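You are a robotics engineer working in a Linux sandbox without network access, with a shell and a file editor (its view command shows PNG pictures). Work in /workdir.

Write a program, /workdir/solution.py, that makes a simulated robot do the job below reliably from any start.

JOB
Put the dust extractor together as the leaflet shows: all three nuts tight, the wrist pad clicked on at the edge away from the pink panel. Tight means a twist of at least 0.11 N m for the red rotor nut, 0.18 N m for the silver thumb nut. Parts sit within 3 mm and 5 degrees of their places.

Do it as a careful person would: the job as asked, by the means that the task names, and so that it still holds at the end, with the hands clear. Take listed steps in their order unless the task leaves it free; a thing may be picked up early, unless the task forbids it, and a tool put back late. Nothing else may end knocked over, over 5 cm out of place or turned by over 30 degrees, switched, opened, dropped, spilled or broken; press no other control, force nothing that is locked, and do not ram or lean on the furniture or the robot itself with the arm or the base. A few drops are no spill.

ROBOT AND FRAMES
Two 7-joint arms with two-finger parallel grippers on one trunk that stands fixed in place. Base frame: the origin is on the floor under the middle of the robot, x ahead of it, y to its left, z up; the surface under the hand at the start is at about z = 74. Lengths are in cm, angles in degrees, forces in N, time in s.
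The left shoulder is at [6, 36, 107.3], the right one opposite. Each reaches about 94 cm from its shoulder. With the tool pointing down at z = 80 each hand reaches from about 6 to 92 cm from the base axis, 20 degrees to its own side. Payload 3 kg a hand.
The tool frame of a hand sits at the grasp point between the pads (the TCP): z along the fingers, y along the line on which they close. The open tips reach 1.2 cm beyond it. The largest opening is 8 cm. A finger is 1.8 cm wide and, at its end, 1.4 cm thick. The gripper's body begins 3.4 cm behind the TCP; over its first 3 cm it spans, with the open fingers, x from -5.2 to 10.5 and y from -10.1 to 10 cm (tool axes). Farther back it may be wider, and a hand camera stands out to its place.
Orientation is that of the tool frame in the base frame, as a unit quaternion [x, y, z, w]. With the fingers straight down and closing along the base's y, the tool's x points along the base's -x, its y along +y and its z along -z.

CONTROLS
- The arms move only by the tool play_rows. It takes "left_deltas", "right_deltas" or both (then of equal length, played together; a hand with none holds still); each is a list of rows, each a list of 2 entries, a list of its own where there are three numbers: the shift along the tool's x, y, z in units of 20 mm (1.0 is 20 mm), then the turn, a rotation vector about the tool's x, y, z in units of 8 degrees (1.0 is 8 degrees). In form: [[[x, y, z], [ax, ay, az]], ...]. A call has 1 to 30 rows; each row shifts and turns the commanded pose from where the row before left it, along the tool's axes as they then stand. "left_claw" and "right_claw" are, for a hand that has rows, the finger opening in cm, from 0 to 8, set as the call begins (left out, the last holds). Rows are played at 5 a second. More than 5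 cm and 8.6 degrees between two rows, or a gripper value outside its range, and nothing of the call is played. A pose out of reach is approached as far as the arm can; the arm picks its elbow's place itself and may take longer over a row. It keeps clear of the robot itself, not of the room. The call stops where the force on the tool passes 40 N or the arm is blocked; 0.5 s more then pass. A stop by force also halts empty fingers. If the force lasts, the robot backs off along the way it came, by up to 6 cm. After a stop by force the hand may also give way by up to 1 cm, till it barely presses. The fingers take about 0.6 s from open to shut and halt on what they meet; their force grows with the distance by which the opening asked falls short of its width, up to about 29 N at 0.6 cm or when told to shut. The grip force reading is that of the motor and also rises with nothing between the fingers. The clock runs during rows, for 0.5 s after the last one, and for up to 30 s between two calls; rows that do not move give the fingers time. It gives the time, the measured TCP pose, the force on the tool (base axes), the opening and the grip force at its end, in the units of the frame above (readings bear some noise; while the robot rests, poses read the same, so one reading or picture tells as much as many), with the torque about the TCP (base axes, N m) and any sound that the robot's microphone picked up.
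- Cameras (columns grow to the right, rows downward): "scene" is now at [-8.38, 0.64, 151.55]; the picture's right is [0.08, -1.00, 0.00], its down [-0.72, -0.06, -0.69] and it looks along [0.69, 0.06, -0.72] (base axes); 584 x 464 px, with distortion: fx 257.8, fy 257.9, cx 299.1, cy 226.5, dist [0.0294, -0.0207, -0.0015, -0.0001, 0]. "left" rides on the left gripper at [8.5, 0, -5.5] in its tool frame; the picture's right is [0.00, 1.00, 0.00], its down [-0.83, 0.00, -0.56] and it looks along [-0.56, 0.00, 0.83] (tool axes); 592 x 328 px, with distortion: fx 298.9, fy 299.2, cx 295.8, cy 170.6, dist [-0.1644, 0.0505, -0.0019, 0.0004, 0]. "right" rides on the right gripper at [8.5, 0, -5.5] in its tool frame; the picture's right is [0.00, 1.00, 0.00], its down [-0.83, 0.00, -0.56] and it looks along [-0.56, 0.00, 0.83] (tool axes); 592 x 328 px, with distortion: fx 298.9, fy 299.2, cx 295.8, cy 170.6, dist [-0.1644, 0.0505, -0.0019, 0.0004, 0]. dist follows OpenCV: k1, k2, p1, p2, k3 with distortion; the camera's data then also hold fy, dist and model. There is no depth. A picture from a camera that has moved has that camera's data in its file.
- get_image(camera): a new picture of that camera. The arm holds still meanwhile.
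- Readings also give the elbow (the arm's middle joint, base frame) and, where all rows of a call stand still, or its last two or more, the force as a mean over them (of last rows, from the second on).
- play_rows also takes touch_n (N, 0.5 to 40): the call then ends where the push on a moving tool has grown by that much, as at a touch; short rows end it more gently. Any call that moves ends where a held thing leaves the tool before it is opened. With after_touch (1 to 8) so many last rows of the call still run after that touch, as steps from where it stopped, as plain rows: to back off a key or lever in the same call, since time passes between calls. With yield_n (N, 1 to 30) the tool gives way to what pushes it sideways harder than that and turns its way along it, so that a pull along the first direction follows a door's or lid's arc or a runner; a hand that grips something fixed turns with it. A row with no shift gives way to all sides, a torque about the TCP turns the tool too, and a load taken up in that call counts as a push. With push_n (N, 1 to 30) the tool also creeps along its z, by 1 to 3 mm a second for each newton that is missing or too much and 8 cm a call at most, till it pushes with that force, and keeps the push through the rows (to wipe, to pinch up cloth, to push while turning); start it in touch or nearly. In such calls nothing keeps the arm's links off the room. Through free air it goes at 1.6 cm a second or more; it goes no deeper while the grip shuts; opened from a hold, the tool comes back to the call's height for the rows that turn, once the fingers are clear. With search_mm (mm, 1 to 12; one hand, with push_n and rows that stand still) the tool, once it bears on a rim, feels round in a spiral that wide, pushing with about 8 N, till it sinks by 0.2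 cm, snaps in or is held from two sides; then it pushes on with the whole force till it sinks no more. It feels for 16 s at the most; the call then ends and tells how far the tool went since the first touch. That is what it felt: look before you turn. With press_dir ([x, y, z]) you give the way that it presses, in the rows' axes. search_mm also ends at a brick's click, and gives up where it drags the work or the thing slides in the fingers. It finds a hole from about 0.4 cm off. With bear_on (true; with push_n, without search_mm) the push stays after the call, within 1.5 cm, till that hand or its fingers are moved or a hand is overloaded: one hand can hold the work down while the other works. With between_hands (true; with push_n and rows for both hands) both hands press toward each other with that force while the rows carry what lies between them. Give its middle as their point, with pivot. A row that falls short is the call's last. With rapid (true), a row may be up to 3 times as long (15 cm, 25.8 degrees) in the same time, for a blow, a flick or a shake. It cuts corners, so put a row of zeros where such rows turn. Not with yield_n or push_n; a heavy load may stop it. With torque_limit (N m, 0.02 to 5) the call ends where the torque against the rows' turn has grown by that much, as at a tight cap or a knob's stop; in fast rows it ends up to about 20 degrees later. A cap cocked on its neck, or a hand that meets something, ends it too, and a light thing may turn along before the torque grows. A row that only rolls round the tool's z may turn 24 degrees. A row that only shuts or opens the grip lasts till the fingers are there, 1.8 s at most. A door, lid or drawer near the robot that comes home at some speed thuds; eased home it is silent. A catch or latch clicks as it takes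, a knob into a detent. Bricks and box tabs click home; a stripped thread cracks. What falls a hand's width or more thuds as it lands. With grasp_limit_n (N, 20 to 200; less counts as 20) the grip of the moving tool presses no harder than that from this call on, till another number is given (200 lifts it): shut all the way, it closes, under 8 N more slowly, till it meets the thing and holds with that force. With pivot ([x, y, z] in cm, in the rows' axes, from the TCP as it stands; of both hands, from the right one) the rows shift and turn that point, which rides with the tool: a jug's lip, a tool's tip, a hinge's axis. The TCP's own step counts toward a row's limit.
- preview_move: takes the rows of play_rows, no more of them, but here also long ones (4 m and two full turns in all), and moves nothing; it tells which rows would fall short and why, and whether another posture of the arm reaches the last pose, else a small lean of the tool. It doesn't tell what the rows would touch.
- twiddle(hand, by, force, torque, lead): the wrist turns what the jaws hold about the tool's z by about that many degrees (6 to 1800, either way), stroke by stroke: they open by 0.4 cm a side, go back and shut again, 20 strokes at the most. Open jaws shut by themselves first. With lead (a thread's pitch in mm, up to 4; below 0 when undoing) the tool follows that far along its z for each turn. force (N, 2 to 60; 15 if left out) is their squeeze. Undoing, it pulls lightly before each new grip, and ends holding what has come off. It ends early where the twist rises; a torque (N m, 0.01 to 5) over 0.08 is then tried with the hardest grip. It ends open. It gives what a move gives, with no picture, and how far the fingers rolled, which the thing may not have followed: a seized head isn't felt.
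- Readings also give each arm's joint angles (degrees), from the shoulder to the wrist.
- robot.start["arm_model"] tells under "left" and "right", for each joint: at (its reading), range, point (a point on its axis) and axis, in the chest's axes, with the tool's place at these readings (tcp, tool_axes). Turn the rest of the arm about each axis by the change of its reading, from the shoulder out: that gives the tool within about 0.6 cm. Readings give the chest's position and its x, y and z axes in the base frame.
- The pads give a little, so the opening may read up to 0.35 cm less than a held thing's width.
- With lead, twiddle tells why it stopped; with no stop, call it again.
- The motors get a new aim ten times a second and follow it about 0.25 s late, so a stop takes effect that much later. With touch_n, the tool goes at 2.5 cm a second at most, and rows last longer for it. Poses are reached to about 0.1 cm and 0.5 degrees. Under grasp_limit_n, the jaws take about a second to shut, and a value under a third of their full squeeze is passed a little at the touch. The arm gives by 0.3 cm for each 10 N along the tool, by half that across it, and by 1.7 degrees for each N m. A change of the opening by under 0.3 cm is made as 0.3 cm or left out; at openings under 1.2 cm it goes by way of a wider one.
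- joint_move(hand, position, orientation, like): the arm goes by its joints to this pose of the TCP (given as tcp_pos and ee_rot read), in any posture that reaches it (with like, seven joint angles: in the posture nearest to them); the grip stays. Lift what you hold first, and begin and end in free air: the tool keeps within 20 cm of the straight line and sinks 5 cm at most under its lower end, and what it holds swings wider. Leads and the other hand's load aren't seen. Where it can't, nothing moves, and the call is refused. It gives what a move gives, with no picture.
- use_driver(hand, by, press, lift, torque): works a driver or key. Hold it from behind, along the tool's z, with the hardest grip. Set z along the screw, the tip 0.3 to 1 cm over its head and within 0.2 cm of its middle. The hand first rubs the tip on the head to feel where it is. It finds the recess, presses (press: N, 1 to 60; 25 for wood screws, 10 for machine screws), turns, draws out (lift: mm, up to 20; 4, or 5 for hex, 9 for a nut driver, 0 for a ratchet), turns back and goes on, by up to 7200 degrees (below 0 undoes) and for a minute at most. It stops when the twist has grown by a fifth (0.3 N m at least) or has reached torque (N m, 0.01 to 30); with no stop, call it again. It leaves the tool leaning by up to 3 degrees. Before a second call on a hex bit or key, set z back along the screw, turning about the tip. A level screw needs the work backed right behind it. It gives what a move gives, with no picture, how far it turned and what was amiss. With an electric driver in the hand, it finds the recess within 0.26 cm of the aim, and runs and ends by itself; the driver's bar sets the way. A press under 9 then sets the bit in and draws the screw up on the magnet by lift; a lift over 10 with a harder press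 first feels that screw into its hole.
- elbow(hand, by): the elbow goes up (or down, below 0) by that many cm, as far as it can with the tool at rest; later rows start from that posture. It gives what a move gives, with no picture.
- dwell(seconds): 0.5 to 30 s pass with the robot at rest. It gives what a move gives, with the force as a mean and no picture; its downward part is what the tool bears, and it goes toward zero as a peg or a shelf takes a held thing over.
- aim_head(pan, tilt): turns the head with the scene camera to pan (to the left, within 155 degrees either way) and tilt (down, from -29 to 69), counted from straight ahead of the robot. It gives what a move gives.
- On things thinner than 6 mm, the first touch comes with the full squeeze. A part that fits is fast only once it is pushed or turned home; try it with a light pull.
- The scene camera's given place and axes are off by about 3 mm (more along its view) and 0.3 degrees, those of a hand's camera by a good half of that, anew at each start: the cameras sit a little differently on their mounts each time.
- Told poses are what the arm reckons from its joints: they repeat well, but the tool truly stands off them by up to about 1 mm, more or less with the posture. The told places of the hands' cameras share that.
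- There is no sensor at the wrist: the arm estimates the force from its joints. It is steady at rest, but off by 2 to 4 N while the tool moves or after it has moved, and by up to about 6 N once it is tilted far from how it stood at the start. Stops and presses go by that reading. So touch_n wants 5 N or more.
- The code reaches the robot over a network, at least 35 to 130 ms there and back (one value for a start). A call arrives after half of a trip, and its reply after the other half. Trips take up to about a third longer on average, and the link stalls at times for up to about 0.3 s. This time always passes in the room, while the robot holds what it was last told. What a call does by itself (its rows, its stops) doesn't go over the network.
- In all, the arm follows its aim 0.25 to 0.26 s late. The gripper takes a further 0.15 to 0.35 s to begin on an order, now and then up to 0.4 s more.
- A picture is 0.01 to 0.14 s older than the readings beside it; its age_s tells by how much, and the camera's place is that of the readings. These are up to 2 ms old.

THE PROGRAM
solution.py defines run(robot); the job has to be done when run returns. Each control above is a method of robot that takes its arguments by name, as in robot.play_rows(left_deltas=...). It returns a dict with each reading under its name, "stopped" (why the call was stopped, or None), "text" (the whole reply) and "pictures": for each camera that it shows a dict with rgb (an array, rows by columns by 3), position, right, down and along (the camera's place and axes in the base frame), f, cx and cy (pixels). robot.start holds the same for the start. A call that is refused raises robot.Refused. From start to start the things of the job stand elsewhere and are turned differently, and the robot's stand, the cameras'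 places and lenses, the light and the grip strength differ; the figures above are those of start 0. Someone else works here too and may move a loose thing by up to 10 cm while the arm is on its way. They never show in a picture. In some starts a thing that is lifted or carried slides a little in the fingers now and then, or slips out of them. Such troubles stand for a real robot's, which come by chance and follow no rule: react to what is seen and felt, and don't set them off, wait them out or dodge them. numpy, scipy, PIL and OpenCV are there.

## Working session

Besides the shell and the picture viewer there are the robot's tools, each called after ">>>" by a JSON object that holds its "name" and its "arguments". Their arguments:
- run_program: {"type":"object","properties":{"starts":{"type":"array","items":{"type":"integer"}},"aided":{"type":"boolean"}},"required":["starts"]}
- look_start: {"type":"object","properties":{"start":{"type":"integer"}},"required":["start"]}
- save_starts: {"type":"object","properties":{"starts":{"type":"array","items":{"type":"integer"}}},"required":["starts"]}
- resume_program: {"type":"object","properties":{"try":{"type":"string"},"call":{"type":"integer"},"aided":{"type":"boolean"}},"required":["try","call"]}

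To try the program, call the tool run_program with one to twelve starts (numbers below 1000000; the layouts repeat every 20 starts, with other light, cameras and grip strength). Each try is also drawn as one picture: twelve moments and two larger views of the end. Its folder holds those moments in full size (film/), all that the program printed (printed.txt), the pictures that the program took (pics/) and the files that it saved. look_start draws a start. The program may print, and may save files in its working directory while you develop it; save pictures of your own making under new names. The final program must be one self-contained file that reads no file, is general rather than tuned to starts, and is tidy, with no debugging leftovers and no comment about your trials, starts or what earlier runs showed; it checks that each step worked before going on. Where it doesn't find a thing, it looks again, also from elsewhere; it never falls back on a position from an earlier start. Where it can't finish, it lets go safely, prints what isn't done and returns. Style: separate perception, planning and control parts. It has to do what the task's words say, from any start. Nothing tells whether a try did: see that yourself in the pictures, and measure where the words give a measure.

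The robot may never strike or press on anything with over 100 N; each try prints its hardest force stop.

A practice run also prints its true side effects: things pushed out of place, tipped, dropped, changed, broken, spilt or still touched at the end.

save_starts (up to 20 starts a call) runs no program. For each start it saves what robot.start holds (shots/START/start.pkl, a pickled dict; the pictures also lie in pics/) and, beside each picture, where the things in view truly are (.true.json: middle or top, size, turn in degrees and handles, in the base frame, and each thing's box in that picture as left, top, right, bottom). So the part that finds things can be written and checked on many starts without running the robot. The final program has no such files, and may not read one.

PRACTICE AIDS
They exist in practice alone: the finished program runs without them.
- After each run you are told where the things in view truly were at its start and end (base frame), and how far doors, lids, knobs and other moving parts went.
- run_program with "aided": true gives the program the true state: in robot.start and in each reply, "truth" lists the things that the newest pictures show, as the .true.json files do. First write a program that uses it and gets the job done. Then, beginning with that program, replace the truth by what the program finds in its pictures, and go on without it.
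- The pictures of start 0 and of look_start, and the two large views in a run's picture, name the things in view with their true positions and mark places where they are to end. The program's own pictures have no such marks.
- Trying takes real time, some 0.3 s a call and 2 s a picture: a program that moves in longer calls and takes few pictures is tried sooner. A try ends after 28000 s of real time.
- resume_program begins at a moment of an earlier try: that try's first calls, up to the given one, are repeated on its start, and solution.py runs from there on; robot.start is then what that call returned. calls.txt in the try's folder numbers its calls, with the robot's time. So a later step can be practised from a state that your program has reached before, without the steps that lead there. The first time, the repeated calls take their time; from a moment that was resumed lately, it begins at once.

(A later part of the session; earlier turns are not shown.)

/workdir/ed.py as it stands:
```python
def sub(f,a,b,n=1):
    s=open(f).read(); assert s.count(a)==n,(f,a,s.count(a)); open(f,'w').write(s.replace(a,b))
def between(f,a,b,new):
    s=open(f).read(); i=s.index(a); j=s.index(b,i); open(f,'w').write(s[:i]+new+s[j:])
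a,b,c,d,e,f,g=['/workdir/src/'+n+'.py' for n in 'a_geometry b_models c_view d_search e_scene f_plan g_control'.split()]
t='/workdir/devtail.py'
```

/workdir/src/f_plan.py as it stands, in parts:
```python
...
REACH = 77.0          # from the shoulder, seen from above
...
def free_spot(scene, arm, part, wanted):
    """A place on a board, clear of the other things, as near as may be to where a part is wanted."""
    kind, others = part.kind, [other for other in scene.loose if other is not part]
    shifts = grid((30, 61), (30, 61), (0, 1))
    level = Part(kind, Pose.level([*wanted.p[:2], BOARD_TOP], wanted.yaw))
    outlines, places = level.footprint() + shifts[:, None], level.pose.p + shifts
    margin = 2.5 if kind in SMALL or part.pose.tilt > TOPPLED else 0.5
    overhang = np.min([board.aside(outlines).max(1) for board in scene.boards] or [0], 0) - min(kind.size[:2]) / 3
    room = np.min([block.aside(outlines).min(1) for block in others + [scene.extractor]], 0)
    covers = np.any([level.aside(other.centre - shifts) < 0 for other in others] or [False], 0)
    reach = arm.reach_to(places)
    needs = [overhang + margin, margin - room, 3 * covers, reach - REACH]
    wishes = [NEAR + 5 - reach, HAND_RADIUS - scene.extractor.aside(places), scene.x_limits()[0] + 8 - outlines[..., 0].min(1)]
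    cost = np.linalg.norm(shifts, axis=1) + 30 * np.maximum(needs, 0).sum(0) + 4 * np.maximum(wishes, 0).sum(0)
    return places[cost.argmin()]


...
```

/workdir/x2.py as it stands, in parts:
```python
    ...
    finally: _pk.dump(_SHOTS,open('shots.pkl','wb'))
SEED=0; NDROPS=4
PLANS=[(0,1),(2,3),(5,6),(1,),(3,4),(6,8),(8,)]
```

```bash
cd /workdir && W=210 ./L2 036_start116 "DROP wrist pad" 8 260 | grep -v "'claw': 7.0" | cut -c1-210 | head -64
```

```text
108.1 c52 r 5 p [46.75, -33.87, 86.33] h0.0 F [0.1, 0.8, 0.7] w 3.17 33.2 j7 3.2 ey -35.59 
109.5 c53 r 4 p [46.76, -33.89, 92.01] h0.0 F [0.6, 1.1, 1.4] w 3.17 33.1 j7 1.5 ey -35.19 
114.1 c54 r 20 p [53.04, -35.97, 91.99] h89.7 F [2.7, -3.3, -3.2] w 3.17 33.0 j7 -88.5 ey -36.7 
115.3 c55 r 3 p [52.96, -36.01, 84.42] h89.6 F [3.3, 0.0, -3.4] w 3.17 33.3 j7 -88.3 ey -36.8 
118.0 c56 r 10 {'touch_n': 6.0} p [53.06, -35.99, 82.4] h90.3 F [2.6, -2.4, -1.7] w 3.17 32.5 j7 -88.7 ey -36.89 
118.0 > let_go call 56
119.0 c57 r 1 {'claw': 4.67} p [53.06, -35.99, 82.4] h90.3 F [2.7, -2.4, -1.4] w 4.64 0.0 j7 -88.7 ey -36.89 
120.8 c58 r 6 p [53.02, -35.97, 92.02] h90.1 F [2.2, -1.7, -1.3] w 4.64 0.1 j7 -88.6 ey -36.9 
120.8 DROP wrist pad side (51.74 -35.99 81.69 y90.3 t61.9)
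120.8 > make_room wrist pad call 58
123.5 c59 r 2 p [53.0, -35.98, 93.27] h90.1 F [1.8, -2.9, -3.3] w 4.64 0.1 j7 -88.6 ey -36.91 
134.9 find wrist pad 0.65(44.03 -36.23 77.09 y-117.0 t176.4) 0.37(65.13 -30.04 84.13 y148.5 t50.4) 0.34(62.23 -48.37 80.72 y77.1 t91.7) 3.7s
147.4 find wrist pad 0.55(44.04 -36.18 74.73 y-118.3 t0.9) 3.2s
147.4 find wrist pad 0.55(44.07 -36.17 77.03 y-47.3 t179.1) 6.5s
147.4 located (44.05 -36.19 77.04 y-68.6 t179.6) T[44.0 -36.3 74.8 y62 t180]
147.4 best_grasp (44.05 -36.19 77.04 y-68.6 t179.6) T[44.0 -36.3 74.8 y62 t180] heading 62 lean 0 open 4.7 drawback 0 crowd 0 strain 62 
160.4 c74 r 19 {'claw': 4.7} p [44.08, -36.15, 90.92] h61.7 F [-0.6, 1.2, -0.2] w 4.64 0.0 j7 -63.1 ey -35.51 
162.0 c75 r 5 p [44.15, -36.14, 81.78] h61.7 F [1.8, -0.4, 0.9] w 4.64 0.0 j7 -60.5 ey -36.41 
162.0 best_grasp (44.04 -36.18 77.07 y58.5 t179.4) T[44.0 -36.3 74.8 y62 t180] heading 62 lean 1 open 4.7 drawback 0 crowd 0 strain 62 
163.2 c77 r 2 {'claw': 4.7} p [44.06, -36.15, 81.77] h61.7 F [1.6, -0.3, -0.1] w 4.64 0.0 j7 -59.0 ey -36.39 
167.8 c78 r 20 {'touch_n': 6.0} p [44.06, -36.21, 76.26] h61.7 F [-0.8, -1.9, -1.1] w 4.64 0.0 j7 -56.4 ey -36.51 
169.1 c79 r 1 {'claw': 0} p [44.06, -36.22, 76.25] h61.7 F [-0.8, -1.9, -1.1] w 3.13 33.7 j7 -56.4 ey -36.51 
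170.5 c80 r 4 p [44.07, -36.24, 77.73] h61.7 F [0.7, -0.5, -0.6] w 3.13 32.9 j7 -56.8 ey -36.61 
173.3 c81 r 11 p [43.96, -36.15, 96.96] h61.7 F [3.2, -1.5, -2.3] w 3.13 32.6 j7 -63.5 ey -34.81 
177.3 c82 r 17 p [58.03, 0.01, 96.97] h0.3 F [1.3, -1.2, 0.0] w 3.13 32.9 j7 41.2 ey -28.39 
180.3 c83 r 12 p [58.06, 0.0, 97.02] h-0.0 F [1.4, -0.8, -0.5] w 3.13 33.3 j7 -56.3 ey -49.11 
183.3 c84 l 12 p [55.39, 10.66, 96.97] h0.3 F [-2.4, -1.6, 2.3] w 7.99 0.1 j7 -60.2 ey 33.78 
184.6 c85 l 3 {'claw': 4.7} p [55.36, 6.18, 96.97] h0.3 F [-1.5, -0.3, 1.0] w 4.72 0.1 j7 -60.1 ey 32.38 
189.2 c86 l 20 {'touch_n': 6.0} p [55.35, 0.68, 96.97] h0.3 F [-3.1, -0.2, 2.9] w 4.72 0.0 j7 -59.8 ey 30.2 
190.9 c87 l 1 {'claw': 0} p [55.35, 0.67, 97.0] h0.3 F [-3.1, -0.4, 3.8] w 3.17 33.3 j7 -59.9 ey 30.2 
192.1 c88 r 1 {'claw': 4.63} p [58.05, 0.0, 97.09] h0.2 F [1.1, -0.3, -1.2] w 4.64 0.0 j7 -56.3 ey -49.08 
193.9 c89 r 6 p [57.95, -7.98, 96.98] h-0.2 F [1.7, -1.1, -0.2] w 4.64 0.1 j7 -53.4 ey -52.89 
196.9 c90 r 12 p [51.94, -36.02, 100.04] h-0.0 F [-0.3, 0.6, -1.2] w 4.64 0.1 j7 -27.1 ey -20.01 
199.9 c91 l 12 p [57.91, 0.04, 97.02] h0.1 F [-0.9, -0.3, -0.3] w 3.17 32.9 j7 31.3 ey 23.8 
199.9 ## wrist pad it lay upside down and is laid right first
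199.9 > let_go call 91
199.9 laying [ 48.2 -21. 79. ] lean 20 part (50.12 -20.96 76.68 y-179.9 t20.0) crowd 0 strain 54 
205.3 c92 l 11 p [49.78, -18.33, 96.91] h2.3 F [0.0, 0.2, -0.3] w 3.17 33.3 j7 75.9 ey 27.11 ['stopped in row 11 : the force on the tool passed its limit at 49 N (the readings are from after the stop) (hand on 
205.3 ## While clearing the hand: the left hand was stopped: stopped in row 11 : the force on the tool passed its limit at 49 N (the readings are from after the stop) (hand on the other arm)
211.9 c93 l 30 {'touch_n': 6.0} p [50.0, -18.21, 89.57] h2.2 F [-0.1, -0.6, 1.7] w 3.17 33.0 j7 74.7 ey 27.29 
218.5 c94 l 30 {'touch_n': 6.0} p [50.06, -18.22, 82.26] h2.2 F [-0.6, 0.9, 1.2] w 3.17 33.1 j7 73.8 ey 26.76 
222.3 c95 l 17 {'touch_n': 6.0} p [50.11, -18.19, 79.09] h2.3 F [-0.9, -0.3, 1.1] w 3.17 32.5 j7 73.0 ey 26.3 ['stopped in row 16 : the force on the tool changed by as much as was asked']
223.5 c96 l 1 {'claw': 4.67} p [50.1, -18.19, 79.1] h2.3 F [-1.0, -0.2, 1.1] w 4.64 0.2 j7 73.0 ey 26.3 
225.7 c97 l 8 p [50.07, -18.16, 91.99] h2.3 F [0.1, 0.4, 0.0] w 4.64 0.2 j7 75.0 ey 27.32 
225.7 > make_room wrist pad call 97
228.8 c98 l 4 p [50.06, -18.15, 92.05] h2.1 F [-0.6, -0.4, -0.9] w 4.64 0.0 j7 83.0 ey 27.11 
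230.8 c99 l 0 elbow p [50.01, -18.18, 92.04] h2.1 F [-0.6, 0.5, -0.6] w 4.64 0.1 j7 62.0 ey 19.8 
234.5 c100 l 15 p [51.92, 36.06, 100.09] h0.2 F [-0.2, -1.2, 0.3] w 4.64 0.0 j7 -0.7 ey 35.59 
235.9 c101 r 4 p [61.92, -37.66, 100.36] h-1.1 F [2.0, 0.6, -2.7] w 4.64 0.1 j7 -22.9 ey -24.71 
236.9 c102 r 2 p [62.03, -36.01, 100.0] h0.1 F [1.9, 2.1, -0.2] w 4.64 0.1 j7 -21.5 ey -23.4 
238.3 c103 r 0 elbow p [62.02, -36.12, 99.99] h0.0 F [1.8, 1.9, -2.0] w 4.64 0.0 j7 -9.0 ey -30.92 
242.6 c104 r 0 joint_move p [62.05, -35.97, 100.06] h-0.0 F [0.5, -0.1, -0.6] w 4.64 0.0 j7 0.0 ey -36.11 
249.9 find wrist pad 0.80(51.99 -19.64 75.05 y17.6 t1.8) 3.7s
249.9 located (51.99 -19.60 74.82 y17.2 t0.0) T[51.9 -19.7 74.8 y17 t2]
249.9 best_grasp (51.99 -19.60 74.82 y17.2 t0.0) T[51.9 -19.7 74.8 y17 t2] heading 17 lean 0 open 4.7 drawback 147 crowd 928 strain 2 
258.8 c111 r 10 {'claw': 4.7} p [52.68, -19.38, 90.88] h16.9 F [-0.8, -1.1, -0.8] w 4.72 0.1 j7 4.3 ey -32.69 
260.4 c112 r 5 p [52.66, -19.36, 81.8] h17.0 F [1.5, -0.5, -0.4] w 4.72 0.1 j7 7.5 ey -31.39 
260.4 best_grasp (51.97 -19.60 74.82 y17.2 t0.0) T[51.9 -19.7 74.8 y17 t2] heading 17 lean 0 open 4.7 drawback 147 crowd 939 strain 2 
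262.2 c114 r 2 {'claw': 4.7} p [52.66, -19.37, 81.81] h17.0 F [1.6, -0.5, -0.5] w 4.72 0.0 j7 7.5 ey -31.39 
266.5 c115 r 20 {'touch_n': 6.0} p [52.69, -19.31, 77.33] h17.1 F [0.1, -0.8, -1.6] w 4.72 0.0 j7 8.7 ey -30.59 ['stopped in row 18 : the force on the tool changed by as much as was asked']
267.6 c116 r 5 {'touch_n': 6.0} p [52.65, -19.29, 77.32] h17.1 F [-0.7, -0.1, -1.6] w 4.72 0.2 j7 8.7 ey -30.59 ['stopped in row 3 : the force on the tool changed by as much as was asked']
268.6 c117 r 5 {'touch_n': 6.0} p [52.67, -19.33, 77.33] h17.1 F [-0.1, 0.7, -1.5] w 4.72 0.1 j7 8.7 ey -30.59 ['stopped in row 2 : the force on the tool changed by as much as was asked']
268.6 ## wrist pad the fingers came down on something
268.6 > let_go call 117
```

View /workdir/runs/036_start116/film.png

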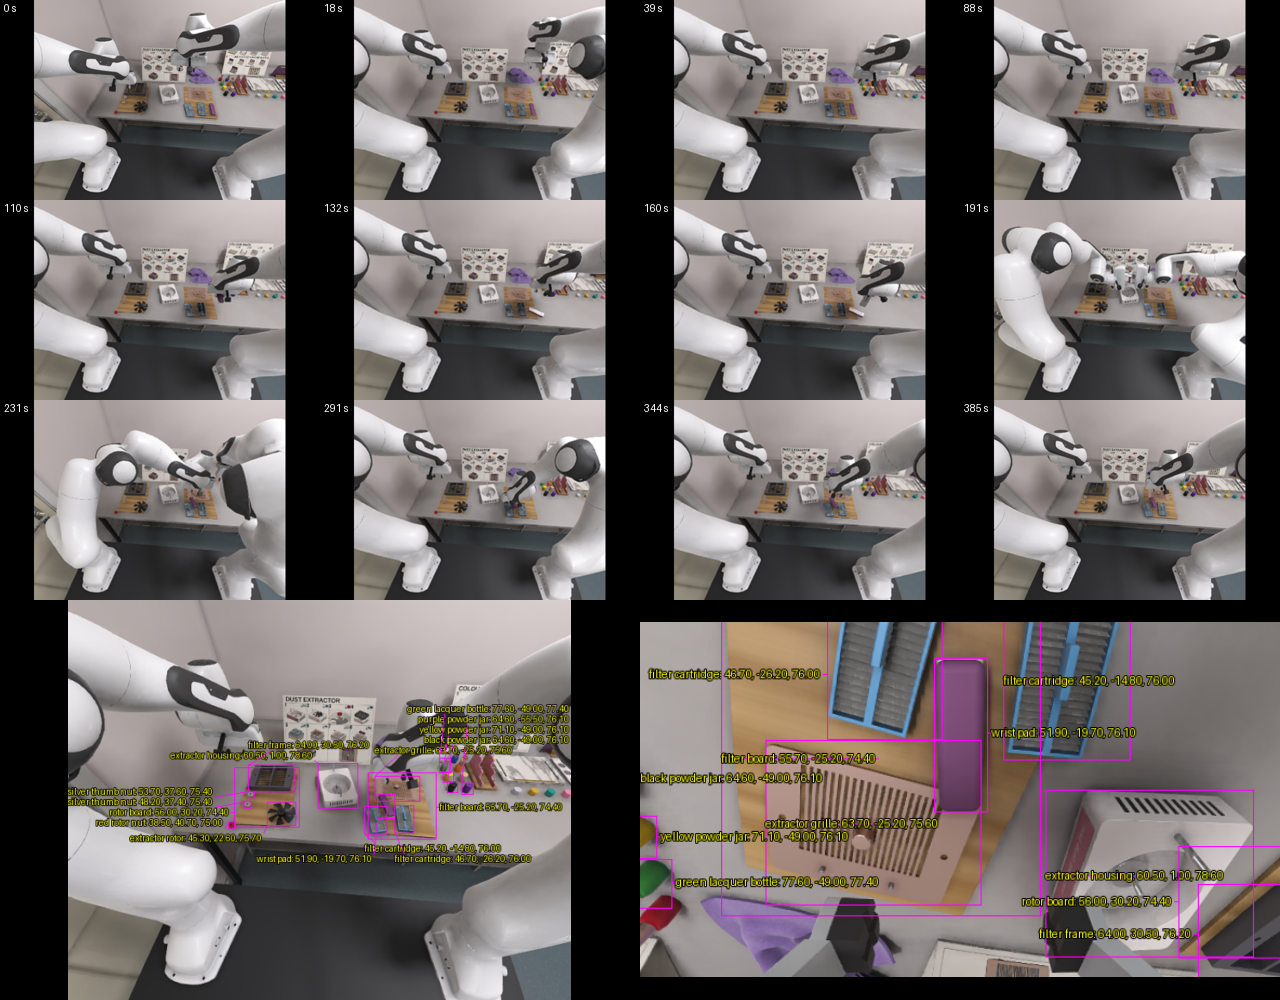

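```bash
cd /workdir && python3 - <<'E'
from ed import *
sub(f,'''    needs = [overhang + margin, margin - room, 3 * covers, reach - REACH]
''','''    needs = [overhang + margin, margin - room, 3 * covers, reach - REACH, -arm.sign * places[:, 1]]
''')
sub(f,'''"""A place on a board, clear of the other things, as near as may be to where a part is wanted."""''','''"""A place on a board on the arm's side, clear of the other things, as near as may be to where a part is wanted."""''')
E
sed -i 's/^SEED=0; NDROPS=4/SEED=1; NDROPS=5/' x2.py; ./mk x2.py
```

```text
(no output)
```

>>> {"name": "run_program", "arguments": {"starts": [118,123,124,122], "aided": true}}

```text
start 118: the program crashed; ended at 217 s after 123 calls; force stops 0; side effects: de pad is still touched; picture: runs/037_start118/film.png
truly, at the start (base frame, cm): extractor housing middle [60.9, -4.8, 78.6], turned 160.0 degrees; extractor rotor middle [45.4, 19.8, 75.7], turned -129.0 degrees; filter frame middle [68.8, 16.8, 76.2], turned 102.0 degrees; filter cartridge middle [51.6, -21.8, 76.0], turned -90.0 degrees; filter cartridge middle [51.6, -30.6, 76.0], turned -90.0 degrees; extractor grille middle [69.2, -32.3, 75.6], turned -104.0 degrees; red rotor nut middle [46.8, 36.5, 75.1], turned 108.0 degrees; silver thumb nut middle [53.1, 32.5, 75.4], turned -90.0 degrees; silver thumb nut middle [63.3, 33.1, 75.4], turned -28.0 degrees; wrist pad middle [51.6, -38.8, 75.9], turned 0.0 degrees; rotor board middle [60.6, 25.0, 74.4], turned -90.0 degrees; filter board middle [60.6, -30.0, 74.4], turned -90.0 degrees; door lever middle [18.8, 62.2, 102.1], turned to -0.0 degrees (shut 0.0, open 40.0)
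truly, at the end (base frame, cm): extractor housing middle [60.9, -4.8, 78.6], turned 160.0 degrees; extractor rotor middle [45.4, 19.8, 75.7], turned -129.0 degrees; filter frame middle [61.0, -4.8, 80.0], turned -20.0 degrees; filter cartridge middle [51.6, -21.3, 76.0], turned -92.0 degrees; filter cartridge middle [51.2, -30.9, 76.0], turned -88.0 degrees; extractor grille middle [61.0, -4.7, 82.2], turned 160.0 degrees; red rotor nut middle [46.8, 36.5, 75.1], turned 108.0 degrees; silver thumb nut middle [53.1, 32.5, 75.4], turned -90.0 degrees; silver thumb nut middle [63.3, 33.1, 75.4], turned -28.0 degrees; wrist pad middle [52.0, -25.9, 77.8], turned -4.0 degrees; filter board middle [60.6, -30.0, 74.4], turned -90.0 degrees; rotor board middle [60.6, 25.0, 74.4], turned -90.0 degrees; black powder jar middle [69.6, -54.0, 76.1], turned -90.0 degrees; yellow powder jar middle [76.1, -54.0, 76.1], turned -90.0 degrees; purple powder jar middle [69.6, -60.5, 76.1], turned -90.0 degrees; beige powder jar middle [76.1, -60.5, 76.1], turned -90.0 degrees
truly, parts that move: door lever turns from 0 (shut) to 40 (open) degrees: -0 at the start, -0 to -0 on the way, -0 at the end
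wrist pad: it slipped out of the fingers
wrist pad: it leans and is laid flat first
Traceback (most recent call last):
  File "solution.py", line 1496, in complete
    self.attempt(step)
    ~~~~~~~~~~~~^^^^^^
  File "solution.py", line 1511, in attempt
    self.fetch(step, part)
    ~~~~~~~~~~^^^^^^^^^^^^
  File "solution.py", line 1678, in fetch
    raise Setback("it leans and is laid flat first")
<run_path>.Setback: it leans and is laid flat first

During handling of the above exception, another exception occurred:

Traceback (most recent call last):
  File "solution.py", line 1958, in run
    try: Assembler(robot).run()
         ~~~~~~~~~~~~~~~~~~~~^^
  File "solution.py", line 1477, in run
    if not self.complete(step):
           ~~~~~~~~~~~~~^^^^^^
  File "solution.py", line 1902, in g
    r=f(self,*a,**k)
  File "solution.py", line 1501, in complete
    self.safely(self.let_go)
    ~~~~~~~~~~~^^^^^^^^^^^^^
  File "solution.py", line 1489, in safely
    action()
    ~~~~~~^^
  File "solution.py", line 1902, in g
    r=f(self,*a,**k)
  File "solution.py", line 1830, in let_go
    tool = laying(self.scene, hand.arm, part, self.in_hand)
  File "solution.py", line 1919, in g
    t=_tm.process_time(); r=f(*a,**k); _log('  ',name,fmt(r,*a),'%.1fs'%(_tm.process_time()-t) if _tm.process_time()-t>1 else ''); return r
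                            ~^^^^^^^^
  File "solution.py", line 1255, in laying
    spot, middle = free_spot(scene, arm, part, wanted), Part(part.kind, in_hand).centre
                   ~~~~~~~~~^^^^^^^^^^^^^^^^^^^^^^^^^^
  File "solution.py", line 1243, in free_spot
    cost = np.linalg.norm(shifts, axis=1) + 30 * np.maximum(needs, 0).sum(0) + 4 * np.maximum(wishes, 0).sum(0)
                                                 ~~~~~~~~~~^^^^^^^^^^
ValueError: setting an array element with a sequence. The requested array has an inhomogeneous shape after 1 dimensions. The detected shape was (5,) + inhomogeneous part.

start 123: the program ran to its end; ended at 466 s after 287 calls; force stops 0; side effects: none; picture: runs/037_start123/film.png
truly, at the start (base frame, cm): extractor housing middle [62.9, -1.5, 78.6], turned 5.0 degrees; extractor rotor middle [46.6, 21.5, 75.7], turned -90.0 degrees; filter frame middle [63.6, 25.0, 76.2], turned -90.0 degrees; filter cartridge middle [46.5, -22.0, 76.0], turned -88.0 degrees; filter cartridge middle [46.7, -30.8, 76.0], turned -88.0 degrees; extractor grille middle [69.4, -32.1, 75.6], turned -93.0 degrees; red rotor nut middle [40.5, 32.2, 75.3], turned 123.0 degrees; silver thumb nut middle [48.1, 32.5, 75.4], turned -90.0 degrees; silver thumb nut middle [52.8, 36.6, 75.1], turned -32.0 degrees; wrist pad middle [46.9, -39.0, 75.9], turned 2.0 degrees; rotor board middle [55.6, 25.0, 74.4], turned -90.0 degrees; filter board middle [55.7, -29.9, 74.4], turned -88.0 degrees
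truly, at the end (base frame, cm): extractor housing middle [60.5, -0.9, 78.6], turned 5.0 degrees; extractor rotor middle [46.6, 21.5, 75.7], turned -90.0 degrees; filter frame middle [60.4, -0.8, 80.0], turned -175.0 degrees; filter cartridge middle [57.1, -1.2, 80.1], turned 4.0 degrees; filter cartridge middle [63.6, -0.7, 80.1], turned 5.0 degrees; extractor grille middle [69.4, -32.1, 75.6], turned -93.0 degrees; red rotor nut middle [40.5, 32.2, 75.3], turned 123.0 degrees; silver thumb nut middle [48.1, 32.5, 75.4], turned -90.0 degrees; silver thumb nut middle [52.8, 36.6, 75.1], turned -32.0 degrees; wrist pad middle [47.0, -39.0, 75.9], turned 2.0 degrees; filter board middle [55.7, -29.9, 74.4], turned -88.0 degrees; rotor board middle [55.6, 25.0, 74.4], turned -90.0 degrees; black powder jar middle [64.6, -54.0, 76.1], turned -90.0 degrees; yellow powder jar middle [71.1, -54.0, 76.1], turned -90.0 degrees; purple powder jar middle [64.6, -60.5, 76.1], turned -90.0 degrees; green lacquer bottle middle [77.6, -54.0, 77.4], turned -90.0 degrees
cartridge: it slipped out of the fingers
cartridge: it slipped out of the fingers
cartridge: it slipped out of the fingers
cartridge: it slipped out of the fingers
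cartridge: it slipped out of the fingers
cartridge: the hand needs more room for it
cartridge: it slipped out of the fingers
The extractor is assembled.

start 124: the program ran to its end; ended at 608 s after 298 calls; force stops 0; side effects: none; picture: runs/037_start124/film.png
truly, at the start (base frame, cm): extractor housing middle [68.1, -9.6, 78.6], turned -136.0 degrees; extractor rotor middle [51.1, 10.1, 75.7], turned 177.0 degrees; filter frame middle [73.6, 20.0, 76.2], turned -90.0 degrees; filter cartridge middle [56.6, -26.8, 76.0], turned -90.0 degrees; filter cartridge middle [56.6, -35.6, 76.0], turned -90.0 degrees; extractor grille middle [77.0, -38.2, 75.6], turned 1.0 degrees; red rotor nut middle [50.4, 21.5, 75.3], turned -112.0 degrees; silver thumb nut middle [58.1, 27.5, 75.4], turned -90.0 degrees; silver thumb nut middle [63.6, 27.5, 75.4], turned -90.0 degrees; wrist pad middle [56.6, -43.8, 75.9], turned 0.0 degrees; rotor board middle [65.6, 20.0, 74.4], turned -90.0 degrees; filter board middle [65.6, -35.0, 74.4], turned -90.0 degrees; black powder jar middle [74.6, -59.0, 76.1], turned -90.0 degrees; yellow powder jar middle [81.1, -59.0, 76.1], turned -90.0 degrees
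truly, at the end (base frame, cm): extractor housing middle [68.7, -9.6, 78.6], turned -137.0 degrees; extractor rotor middle [51.1, 10.1, 75.7], turned 177.0 degrees; filter frame middle [68.7, -9.5, 80.0], turned -137.0 degrees; filter cartridge middle [56.6, -24.6, 76.0], turned -90.0 degrees; filter cartridge middle [56.6, -35.6, 76.0], turned -90.0 degrees; extractor grille middle [68.7, -9.5, 82.2], turned -137.0 degrees; red rotor nut middle [50.4, 21.5, 75.3], turned -112.0 degrees; silver thumb nut middle [57.7, -26.8, 76.7], turned 31.0 degrees; silver thumb nut middle [63.6, 27.5, 75.4], turned -90.0 degrees; wrist pad middle [56.6, -43.8, 75.9], turned 0.0 degrees; filter board middle [65.6, -35.0, 74.4], turned -90.0 degrees; rotor board middle [65.6, 20.0, 74.4], turned -90.0 degrees; door lever middle [23.8, 57.2, 102.1], turned to -0.0 degrees (shut 0.0, open 40.0); black powder jar middle [74.6, -59.0, 76.1], turned -90.0 degrees; yellow powder jar middle [81.1, -59.0, 76.1], turned -90.0 degrees; purple powder jar middle [74.6, -65.5, 76.1], turned -90.0 degrees
truly, parts that move: door lever turns from 0 (shut) to 40 (open) degrees: -0 at the start, -0 to -0 on the way, -0 at the end
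silver nut: it slipped out of the fingers
silver nut: the hand needs more room for it
silver nut: it leans and is laid flat first
silver nut: it leans and is laid flat first
silver nut: the fingers came down on something
silver nut: the fingers came down on something
silver nut: the fingers came down on something
silver nut: the fingers came down on something
silver nut: the fingers came down on something
silver nut: the fingers came down on something
silver nut: the fingers came down on something
silver nut: the fingers came down on something
Not done: silver nut, silver nut, wrist pad

start 122: the program ran to its end; ended at 163 s after 102 calls; force stops 0; side effects: none; picture: runs/037_start122/film.png
truly, at the start (base frame, cm): extractor housing middle [71.2, -8.0, 78.6], turned -90.0 degrees; extractor rotor middle [56.9, 15.7, 75.7], turned -11.0 degrees; filter frame middle [78.0, 16.8, 76.2], turned 2.0 degrees; filter cartridge middle [61.5, -24.7, 76.0], turned -92.0 degrees; filter cartridge middle [61.2, -33.5, 76.0], turned -92.0 degrees; extractor grille middle [80.2, -37.1, 75.6], turned -11.0 degrees; red rotor nut middle [57.6, 27.5, 75.3], turned -90.0 degrees; silver thumb nut middle [63.1, 27.5, 75.4], turned -90.0 degrees; silver thumb nut middle [68.7, 29.0, 75.4], turned 40.0 degrees; wrist pad middle [60.9, -41.7, 75.9], turned -2.0 degrees; door lever middle [28.9, 57.2, 102.1], turned to -0.0 degrees (shut 0.0, open 40.0); rotor board middle [70.6, 20.0, 74.4], turned -90.0 degrees; filter board middle [70.2, -33.2, 74.4], turned -92.0 degrees
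truly, at the end (base frame, cm): extractor housing middle [69.4, -7.2, 78.6], turned -89.0 degrees; extractor rotor middle [69.5, -7.2, 76.3], turned -35.0 degrees; filter frame middle [78.0, 16.8, 76.2], turned 2.0 degrees; filter cartridge middle [61.5, -24.7, 76.0], turned -92.0 degrees; filter cartridge middle [61.2, -33.5, 76.0], turned -92.0 degrees; extractor grille middle [80.2, -37.1, 75.6], turned -11.0 degrees; red rotor nut middle [69.4, -7.2, 78.5], turned -126.0 degrees; silver thumb nut middle [63.1, 27.5, 75.4], turned -90.0 degrees; silver thumb nut middle [68.7, 29.0, 75.4], turned 40.0 degrees; wrist pad middle [60.9, -41.7, 75.9], turned -2.0 degrees; door lever middle [28.9, 57.2, 102.1], turned to -0.0 degrees (shut 0.0, open 40.0); filter board middle [70.2, -33.2, 74.4], turned -92.0 degrees; rotor board middle [70.6, 20.0, 74.4], turned -90.0 degrees; black powder jar middle [79.6, -59.0, 76.1], turned -90.0 degrees
truly, parts that move: door lever turns from 0 (shut) to 40 (open) degrees: -0 at the start, -0 to -0 on the way, -0 at the end
red nut: it slipped out of the fingers
The extractor is assembled.
```

```bash
cd /workdir && grep -n "np.maximum(needs\|np.maximum(lacks\|or \[False\]\|or \[0\]" src/*.py; W=170 ./L2 037_start124 "DROP silver" 0 200 | grep -E "DROP|##|laying|located|best_grasp|slide_plan" | head -24
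```

```text
src/f_plan.py:238:        away = min([board.aside(part.centre) for board in self.boards] or [0])
src/f_plan.py:353:    return np.maximum(lacks, 0).sum(0)
src/f_plan.py:365:        lack += np.max(lacks or [0], 0) * (3 if step is scene.pending[0] else 1)
src/f_plan.py:381:    overhang = np.min([board.aside(outlines).max(1) for board in scene.boards] or [0], 0) - min(kind.size[:2]) / 3
src/f_plan.py:383:    covers = np.any([level.aside(other.centre - shifts) < 0 for other in others] or [False], 0)
src/f_plan.py:387:    cost = np.linalg.norm(shifts, axis=1) + 30 * np.maximum(needs, 0).sum(0) + 4 * np.maximum(wishes, 0).sum(0)
src/g_control.py:436:        self.in_hand = hand_pose(kind.grip, (kind.headings or [0])[0]).inverse()
190.3 DROP silver nut dist 10.3
190.3 ## silver nut: it slipped out of the fingers
223.7 located (61.08 -2.02 74.00 y0.1 t0.0) T[61.1 -2.1 74.0 y-119 t0]
223.7 slide_plan [4. 0. 0.] 1.1s
223.7 ## silver nut: the hand needs more room for it
231.1 slide_plan [4. 0. 0.] 1.1s
253.3 located (61.08 -2.04 74.00 y0.0 t0.0) T[61.1 -2.1 74.0 y-119 t0]
253.3 best_grasp (61.08 -2.04 74.00 y0.0 t0.0) T[61.1 -2.1 74.0 y-119 t0] heading 126 lean 20 open 4.0 drawback 157 crowd 77 strain 94 9.2s
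268.0 best_grasp (61.10 -2.04 74.00 y0.2 t0.0) T[61.1 -2.1 74.0 y-119 t0] heading 126 lean 20 open 4.0 drawback 157 crowd 78 strain 94 7.6s
283.9 ## silver nut: it leans and is laid flat first
283.9 laying [ 57. -27.1 76.3] lean 20 part (57.10 -27.04 74.80 y-99.8 t0.0) crowd 0 strain 16 
321.2 located (57.15 -27.53 77.26 y-153.1 t89.2) T[57.3 -28.2 75.5 y-166 t90]
321.2 best_grasp (57.15 -27.53 77.26 y-153.1 t89.2) T[57.3 -28.2 75.5 y-166 t90] heading 103 lean 20 open 4.0 drawback 169 crowd 0 strain 95 
337.0 best_grasp (57.12 -27.54 77.28 y-153.0 t88.7) T[57.3 -28.2 75.5 y-166 t90] heading 103 lean 20 open 4.0 drawback 169 crowd 0 strain 95 
345.9 ## silver nut: it leans and is laid flat first
345.9 laying [ 58. -28.7 78.3] lean 60 part (57.48 -28.52 77.26 y88.3 t8.7) crowd 30 strain 25 
370.6 located (57.67 -28.55 76.04 y58.8 t0.0) T[57.7 -28.6 76.1 y31 t0]
370.6 best_grasp (57.67 -28.55 76.04 y58.8 t0.0) T[57.7 -28.6 76.1 y31 t0] heading 6 lean 0 open 4.0 drawback 0 crowd 0 strain 2 
381.4 best_grasp (57.67 -28.52 76.06 y58.8 t0.0) T[57.7 -28.6 76.1 y31 t0] heading 6 lean 0 open 4.0 drawback 0 crowd 0 strain 2 
389.1 ## silver nut: the fingers came down on something
400.9 located (57.73 -28.47 76.02 y60.9 t0.0) T[57.7 -28.5 76.1 y31 t0]
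400.9 best_grasp (57.73 -28.47 76.02 y60.9 t0.0) T[57.7 -28.5 76.1 y31 t0] heading 18 lean 0 open 4.0 drawback 0 crowd 0 strain 10 
411.2 best_grasp (57.72 -28.47 76.04 y61.1 t0.0) T[57.7 -28.5 76.1 y31 t0] heading 18 lean 0 open 4.0 drawback 0 crowd 0 strain 10 
419.0 ## silver nut: the fingers came down on something
```

View /workdir/runs/037_start124/film.png

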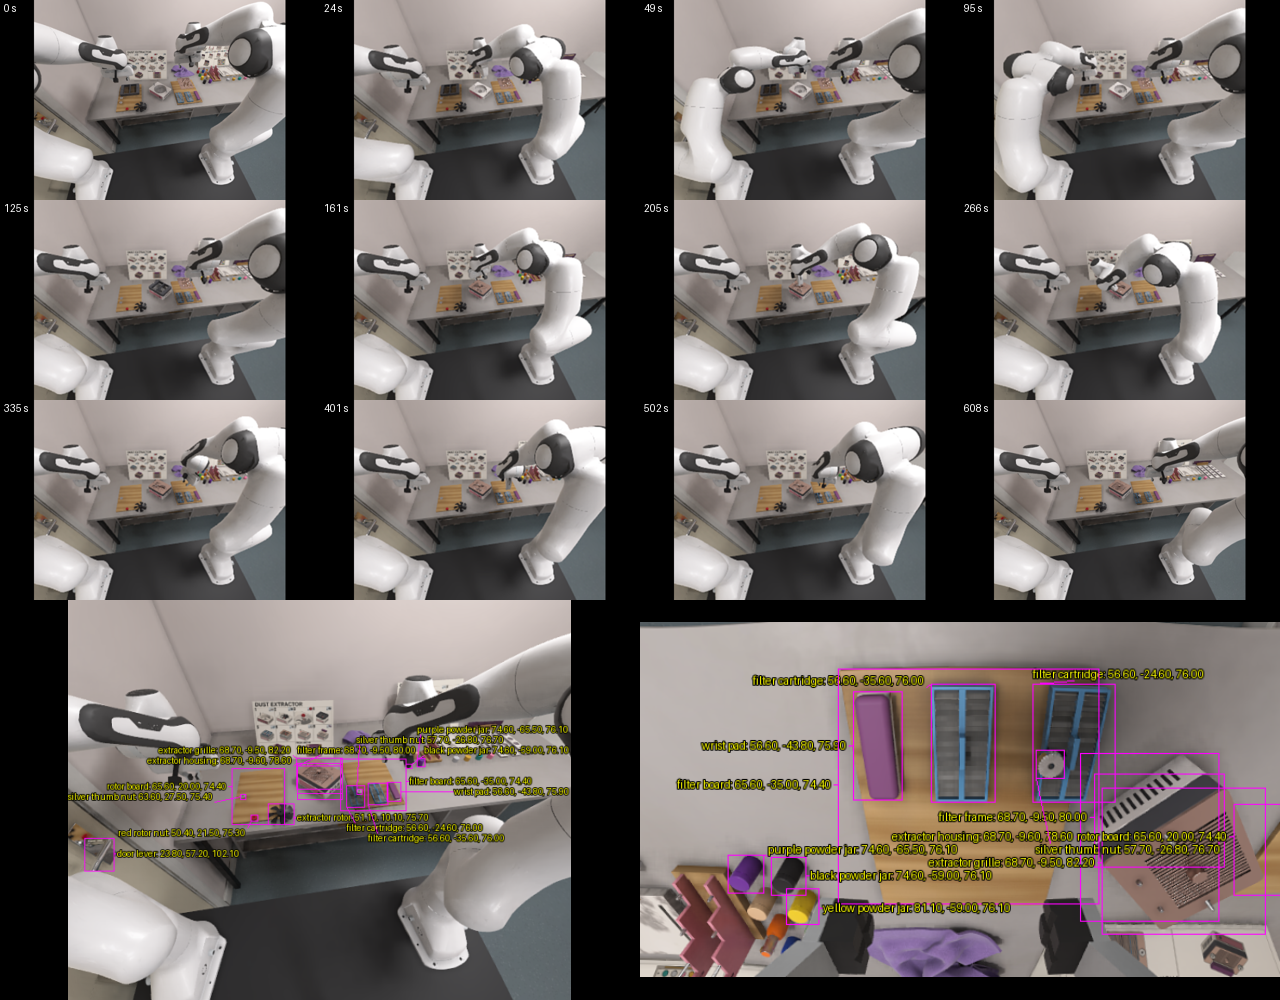

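```bash
cd /workdir && W=200 ./L2 037_start124 "needs more room" 0 22; grep -E "board|housing \(" runs/037_start124/log.txt | head -4
```

```text
223.7 ## silver nut: the hand needs more room for it
223.7 > let_go call 119
229.9 c120 r 1 {'claw': 8.0} p [59.6, 0.48, 90.0] h-55.5 F [-1.6, -0.1, -0.8] w 8.0 0.1 j7 80.5 ey -19.38 
231.1 c121 r 3 p [59.57, 0.49, 92.03] h-55.5 F [-0.8, -0.1, -2.4] w 8.0 0.0 j7 81.1 ey -19.99 
231.1 > make_room silver nut call 121
231.1 slide_plan [4. 0. 0.] 1.1s
235.0 c122 r 11 {'claw': 6.0} p [68.05, -9.63, 92.01] h23.3 F [-2.1, 1.0, 0.6] w 6.02 0.2 j7 -4.6 ey -24.6 
235.0 track_level grille (68.00 -9.62 81.41 y-136.2 t0.1) 0.61 moved 0.03 T[68.0 -9.7 81.4 y-136 t0] 
236.1 c124 r 2 {'claw': 3.4} p [67.65, -9.2, 90.06] h23.2 F [-2.4, 0.6, -0.3] w 3.39 0.1 j7 -4.2 ey -24.19 
237.1 c125 r 2 p [67.64, -9.25, 88.51] h23.2 F [-0.8, 0.9, 0.1] w 3.39 0.0 j7 -4.4 ey -24.0 
241.7 c126 r 20 {'touch_n': 6.0} p [67.63, -9.22, 83.04] h23.2 F [-0.5, 0.7, 0.7] w 3.39 0.0 j7 -4.9 ey -23.12 
242.8 c127 r 1 {'claw': 0} p [67.62, -9.23, 83.03] h23.7 F [-0.6, 0.7, 0.6] w 1.7 36.8 j7 -5.3 ey -23.12 
244.1 c128 r 8 {'touch_n': 18} p [68.27, -9.19, 83.08] h23.8 F [4.6, 2.8, -1.0] w 1.7 36.9 j7 -5.4 ey -23.2 ['stopped in row 3 : the force on the tool changed by as much as was asked']
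245.3 c129 r 1 {'claw': 3.4} p [68.14, -9.26, 83.06] h23.7 F [-1.3, 1.5, -1.5] w 3.39 0.2 j7 -5.6 ey -23.19 
246.9 c130 r 5 p [68.15, -9.2, 90.02] h23.7 F [-0.8, 0.5, -2.8] w 3.39 0.1 j7 -4.6 ey -24.41 
248.3 c131 r 2 {'claw': 6.0} p [68.62, -9.58, 91.99] h23.2 F [-1.4, 0.8, -1.3] w 6.02 0.0 j7 -4.3 ey -24.82 
248.3 track_level grille (68.55 -9.49 81.37 y-136.5 t0.1) 0.62 moved 0.09 T[68.6 -9.6 81.4 y-137 t0] 
250.2 c133 r 6 {'claw': 7.0} p [58.29, -1.33, 89.96] h-11.5 F [-0.5, 0.4, -0.5] w 7.01 0.0 j7 39.2 ey -22.11 
253.3 c135 r 12 {'claw': 7.0} p [60.45, -4.78, 89.99] h74.7 F [-2.8, 0.8, -0.9] w 7.01 0.1 j7 -45.1 ey -25.41 
253.3 find silver nut 0.67(61.16 -2.03 73.95 y0.0 t3.0) 1.1s
253.3 located (61.08 -2.04 74.00 y0.0 t0.0) T[61.1 -2.1 74.0 y-119 t0]
253.3 best_grasp (61.08 -2.04 74.00 y0.0 t0.0) T[61.1 -2.1 74.0 y-119 t0] heading 126 lean 20 open 4.0 drawback 157 crowd 77 strain 94 9.2s
266.4 c137 r 10 {'claw': 4.0} p [60.0, -0.54, 89.99] h126.0 F [-2.0, -1.0, 0.4] w 4.0 0.2 j7 -70.8 ey -22.31 
  56.7    track_level housing (68.13 -9.52 74.02 y-136.2 t0.1) 0.90 moved 0.15 T[68.1 -9.6 74.0 y-136 t0] 
  56.7   housing (68.13 -9.52 74.02 y-136.2 t0.0) T[68.1 -9.6 74.0 y-136 t0]
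  56.7   board [11.5 16.8  0.8] (65.50 19.75 74.00 y90.0 t0.0)
  56.7   board [12.2 16.5  0.8] (65.75 -34.50 74.00 y90.0 t0.0)
```

```bash
cd /workdir && grep -H "touch_n': 18" runs/0[23]*_start*/log.txt | sed -E "s/runs\///; s/\/log.txt//; s/ Mz.* w / w /; s/ j7 [-0-9.]+ ey [-0-9.]+//; s/ +/ /g" | cut -c1-170 | tail -40
```

```text
024_start6: 144.4 c77 r 7 {'touch_n': 18} p [64.71, -5.94, 77.83] h53.2 F [6.1, -3.3, -0.4] w 3.28 43.5 
024_start9: 287.4 c179 l 5 {'touch_n': 18} p [66.88, 4.19, 78.76] h-52.0 F [-0.3, -3.9, 0.1] w 2.37 35.2 
028_start13: 751.2 c443 r 5 {'touch_n': 18} p [54.42, -1.22, 83.08] h34.8 F [4.6, 0.6, 0.0] w 1.7 32.0 
028_start3: 486.0 c300 r 10 {'touch_n': 18} p [58.05, -2.17, 83.07] h30.7 F [6.8, -2.9, -0.8] w 1.69 38.2 
029_start100: 96.1 c45 l 12 {'touch_n': 18} p [67.54, 5.38, 78.3] h-25.0 F [4.1, -0.3, -1.0] w 0.53 27.7 
029_start105: 97.0 c45 l 12 {'touch_n': 18} p [68.45, 0.84, 78.26] h-52.5 F [5.5, 3.2, 2.2] w 0.56 31.4 
029_start105: 355.3 c215 l 8 {'touch_n': 18} p [66.49, 3.55, 81.61] h-7.3 F [5.0, -6.6, 3.1] w 0.77 30.9 
029_start107: 98.0 c46 r 10 {'touch_n': 18} p [63.18, -6.13, 78.3] h24.2 F [4.0, -2.5, 0.2] w 0.55 34.5 
029_start111: 101.1 c46 r 14 {'touch_n': 18} p [66.8, -3.84, 78.25] h48.2 F [3.2, -2.5, -0.1] w 0.58 39.4 
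029_start114: 104.3 c47 r 13 {'touch_n': 18} p [63.24, -4.14, 78.27] h24.7 F [5.5, -4.5, -0.8] w 0.55 39.2 
029_start115: 104.2 c46 r 6 {'touch_n': 18} p [65.8, -1.71, 78.29] h72.9 F [4.3, -5.9, -0.4] w 0.57 27.5 
029_start117: 361.5 c203 r 9 {'touch_n': 18} p [62.06, -6.01, 81.52] h116.6 F [3.1, 4.1, -0.3] w 0.76 31.9 ['stopped in row 3 (right hand): the force on the tool changed 
029_start117: 415.6 c235 r 9 {'touch_n': 18} p [63.67, -5.2, 81.65] h116.8 F [4.0, 3.7, -0.7] w 0.76 32.2 ['stopped in row 5 (right hand): the force on the tool changed b
029_start119: 369.4 c207 r 12 {'touch_n': 18} p [65.52, -0.9, 81.48] h104.4 F [-0.7, -6.6, 0.4] w 0.76 37.9 
030_start121: 429.3 c260 l 10 {'touch_n': 18} p [62.33, -5.0, 83.07] h-31.9 F [1.8, 7.6, 2.6] w 1.73 35.1 
030_start121: 510.8 c309 r 11 {'touch_n': 18} p [57.63, -7.96, 83.07] h28.8 F [5.0, 2.3, 0.0] w 1.69 34.9 
030_start122: 73.1 c46 r 5 {'touch_n': 18} p [69.28, -8.12, 78.19] h50.1 F [5.9, -1.2, 2.7] w 0.55 33.3 
030_start122: 216.4 c139 r 5 {'touch_n': 18} p [71.01, -8.02, 77.72] h50.6 F [-5.4, -1.7, 4.4] w 3.31 33.3 
030_start122: 286.4 c185 r 8 {'touch_n': 18} p [74.73, -7.91, 77.73] h50.9 F [-6.9, -0.8, 3.0] w 3.31 32.6 
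030_start123: 110.7 c67 r 3 {'touch_n': 18} p [62.16, -1.46, 81.59] h95.1 F [6.6, 2.3, 0.1] w 0.75 39.2 
030_start123: 170.4 c104 r 10 {'touch_n': 18} p [62.22, 3.24, 81.47] h95.3 F [-0.8, -7.4, 1.2] w 0.75 39.4 
030_start124: 267.5 c153 r 5 {'touch_n': 18} p [65.9, -9.32, 83.19] h23.2 F [5.6, 0.2, -0.4] w 1.7 37.0 
030_start126: 72.5 c46 r 5 {'touch_n': 18} p [68.52, -9.08, 78.21] h52.1 F [5.2, 0.1, 3.2] w 0.57 37.4 
031_start102: 101.8 c46 r 12 {'touch_n': 18} p [66.43, -4.4, 78.2] h49.7 F [6.1, -2.3, 0.4] w 0.57 36.9 
031_start102: 368.9 c216 r 3 {'touch_n': 18} p [66.53, -3.92, 81.57] h1.4 F [-1.0, -7.6, 4.4] w 0.75 37.0 
031_start104: 616.2 c371 r 5 {'touch_n': 18} p [65.83, -8.48, 83.03] h23.2 F [5.9, -6.6, -0.5] w 1.69 37.9 
031_start116: 453.1 c255 l 7 {'touch_n': 18} p [57.83, 1.19, 81.6] h-78.8 F [6.2, -0.4, -0.7] w 0.76 33.5 
031_start119: 382.3 c220 r 12 {'touch_n': 18} p [65.64, -1.23, 81.57] h100.0 F [-0.9, -7.8, 1.1] w 0.76 38.2 
033_start120: 75.7 c46 l 9 {'touch_n': 18} p [69.65, 2.76, 78.23] h-25.1 F [3.3, 3.1, -0.7] w 0.53 35.4 
033_start121: 423.1 c248 l 8 {'touch_n': 18} p [63.37, -4.03, 83.08] h-31.9 F [0.8, 6.1, -0.7] w 1.73 35.6 
033_start121: 511.4 c297 r 14 {'touch_n': 18} p [57.59, -7.89, 83.17] h29.1 F [6.2, 2.2, -0.7] w 1.69 35.1 
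033_start123: 157.9 c94 r 4 {'touch_n': 18} p [62.2, -0.8, 81.59] h94.9 F [3.9, -3.2, 1.6] w 0.75 39.1 
033_start123: 383.4 c232 r 10 {'touch_n': 18} p [66.89, 0.21, 81.5] h95.3 F [-8.7, -0.9, 2.6] w 0.75 38.6 
033_start123: 441.1 c267 l 5 {'touch_n': 18} p [68.5, 0.9, 81.5] h-85.1 F [-6.0, -3.5, -1.5] w 0.75 39.0 
033_start124: 261.7 c144 r 5 {'touch_n': 18} p [65.95, -9.32, 83.05] h23.3 F [7.1, -0.2, -0.2] w 1.7 36.7 
033_start126: 75.8 c47 r 5 {'touch_n': 18} p [68.53, -9.09, 78.22] h52.0 F [5.8, -1.5, 0.1] w 0.57 36.9 
037_start122: 77.0 c48 r 5 {'touch_n': 18} p [69.29, -7.29, 78.17] h49.9 F [5.4, -3.3, 1.5] w 0.55 33.2 
037_start123: 114.6 c68 r 5 {'touch_n': 18} p [61.21, -1.4, 81.52] h94.8 F [7.0, -0.6, 2.0] w 0.75 39.3 
037_start123: 379.4 c232 r 4 {'touch_n': 18} p [60.41, -0.76, 81.48] h94.6 F [4.6, -3.2, 0.0] w 0.75 39.3 
037_start124: 244.1 c128 r 8 {'touch_n': 18} p [68.27, -9.19, 83.08] h23.8 F [4.6, 2.8, -1.0] w 1.7 36.9 ['stopped in row 3 (right hand): the force on the tool changed by
```

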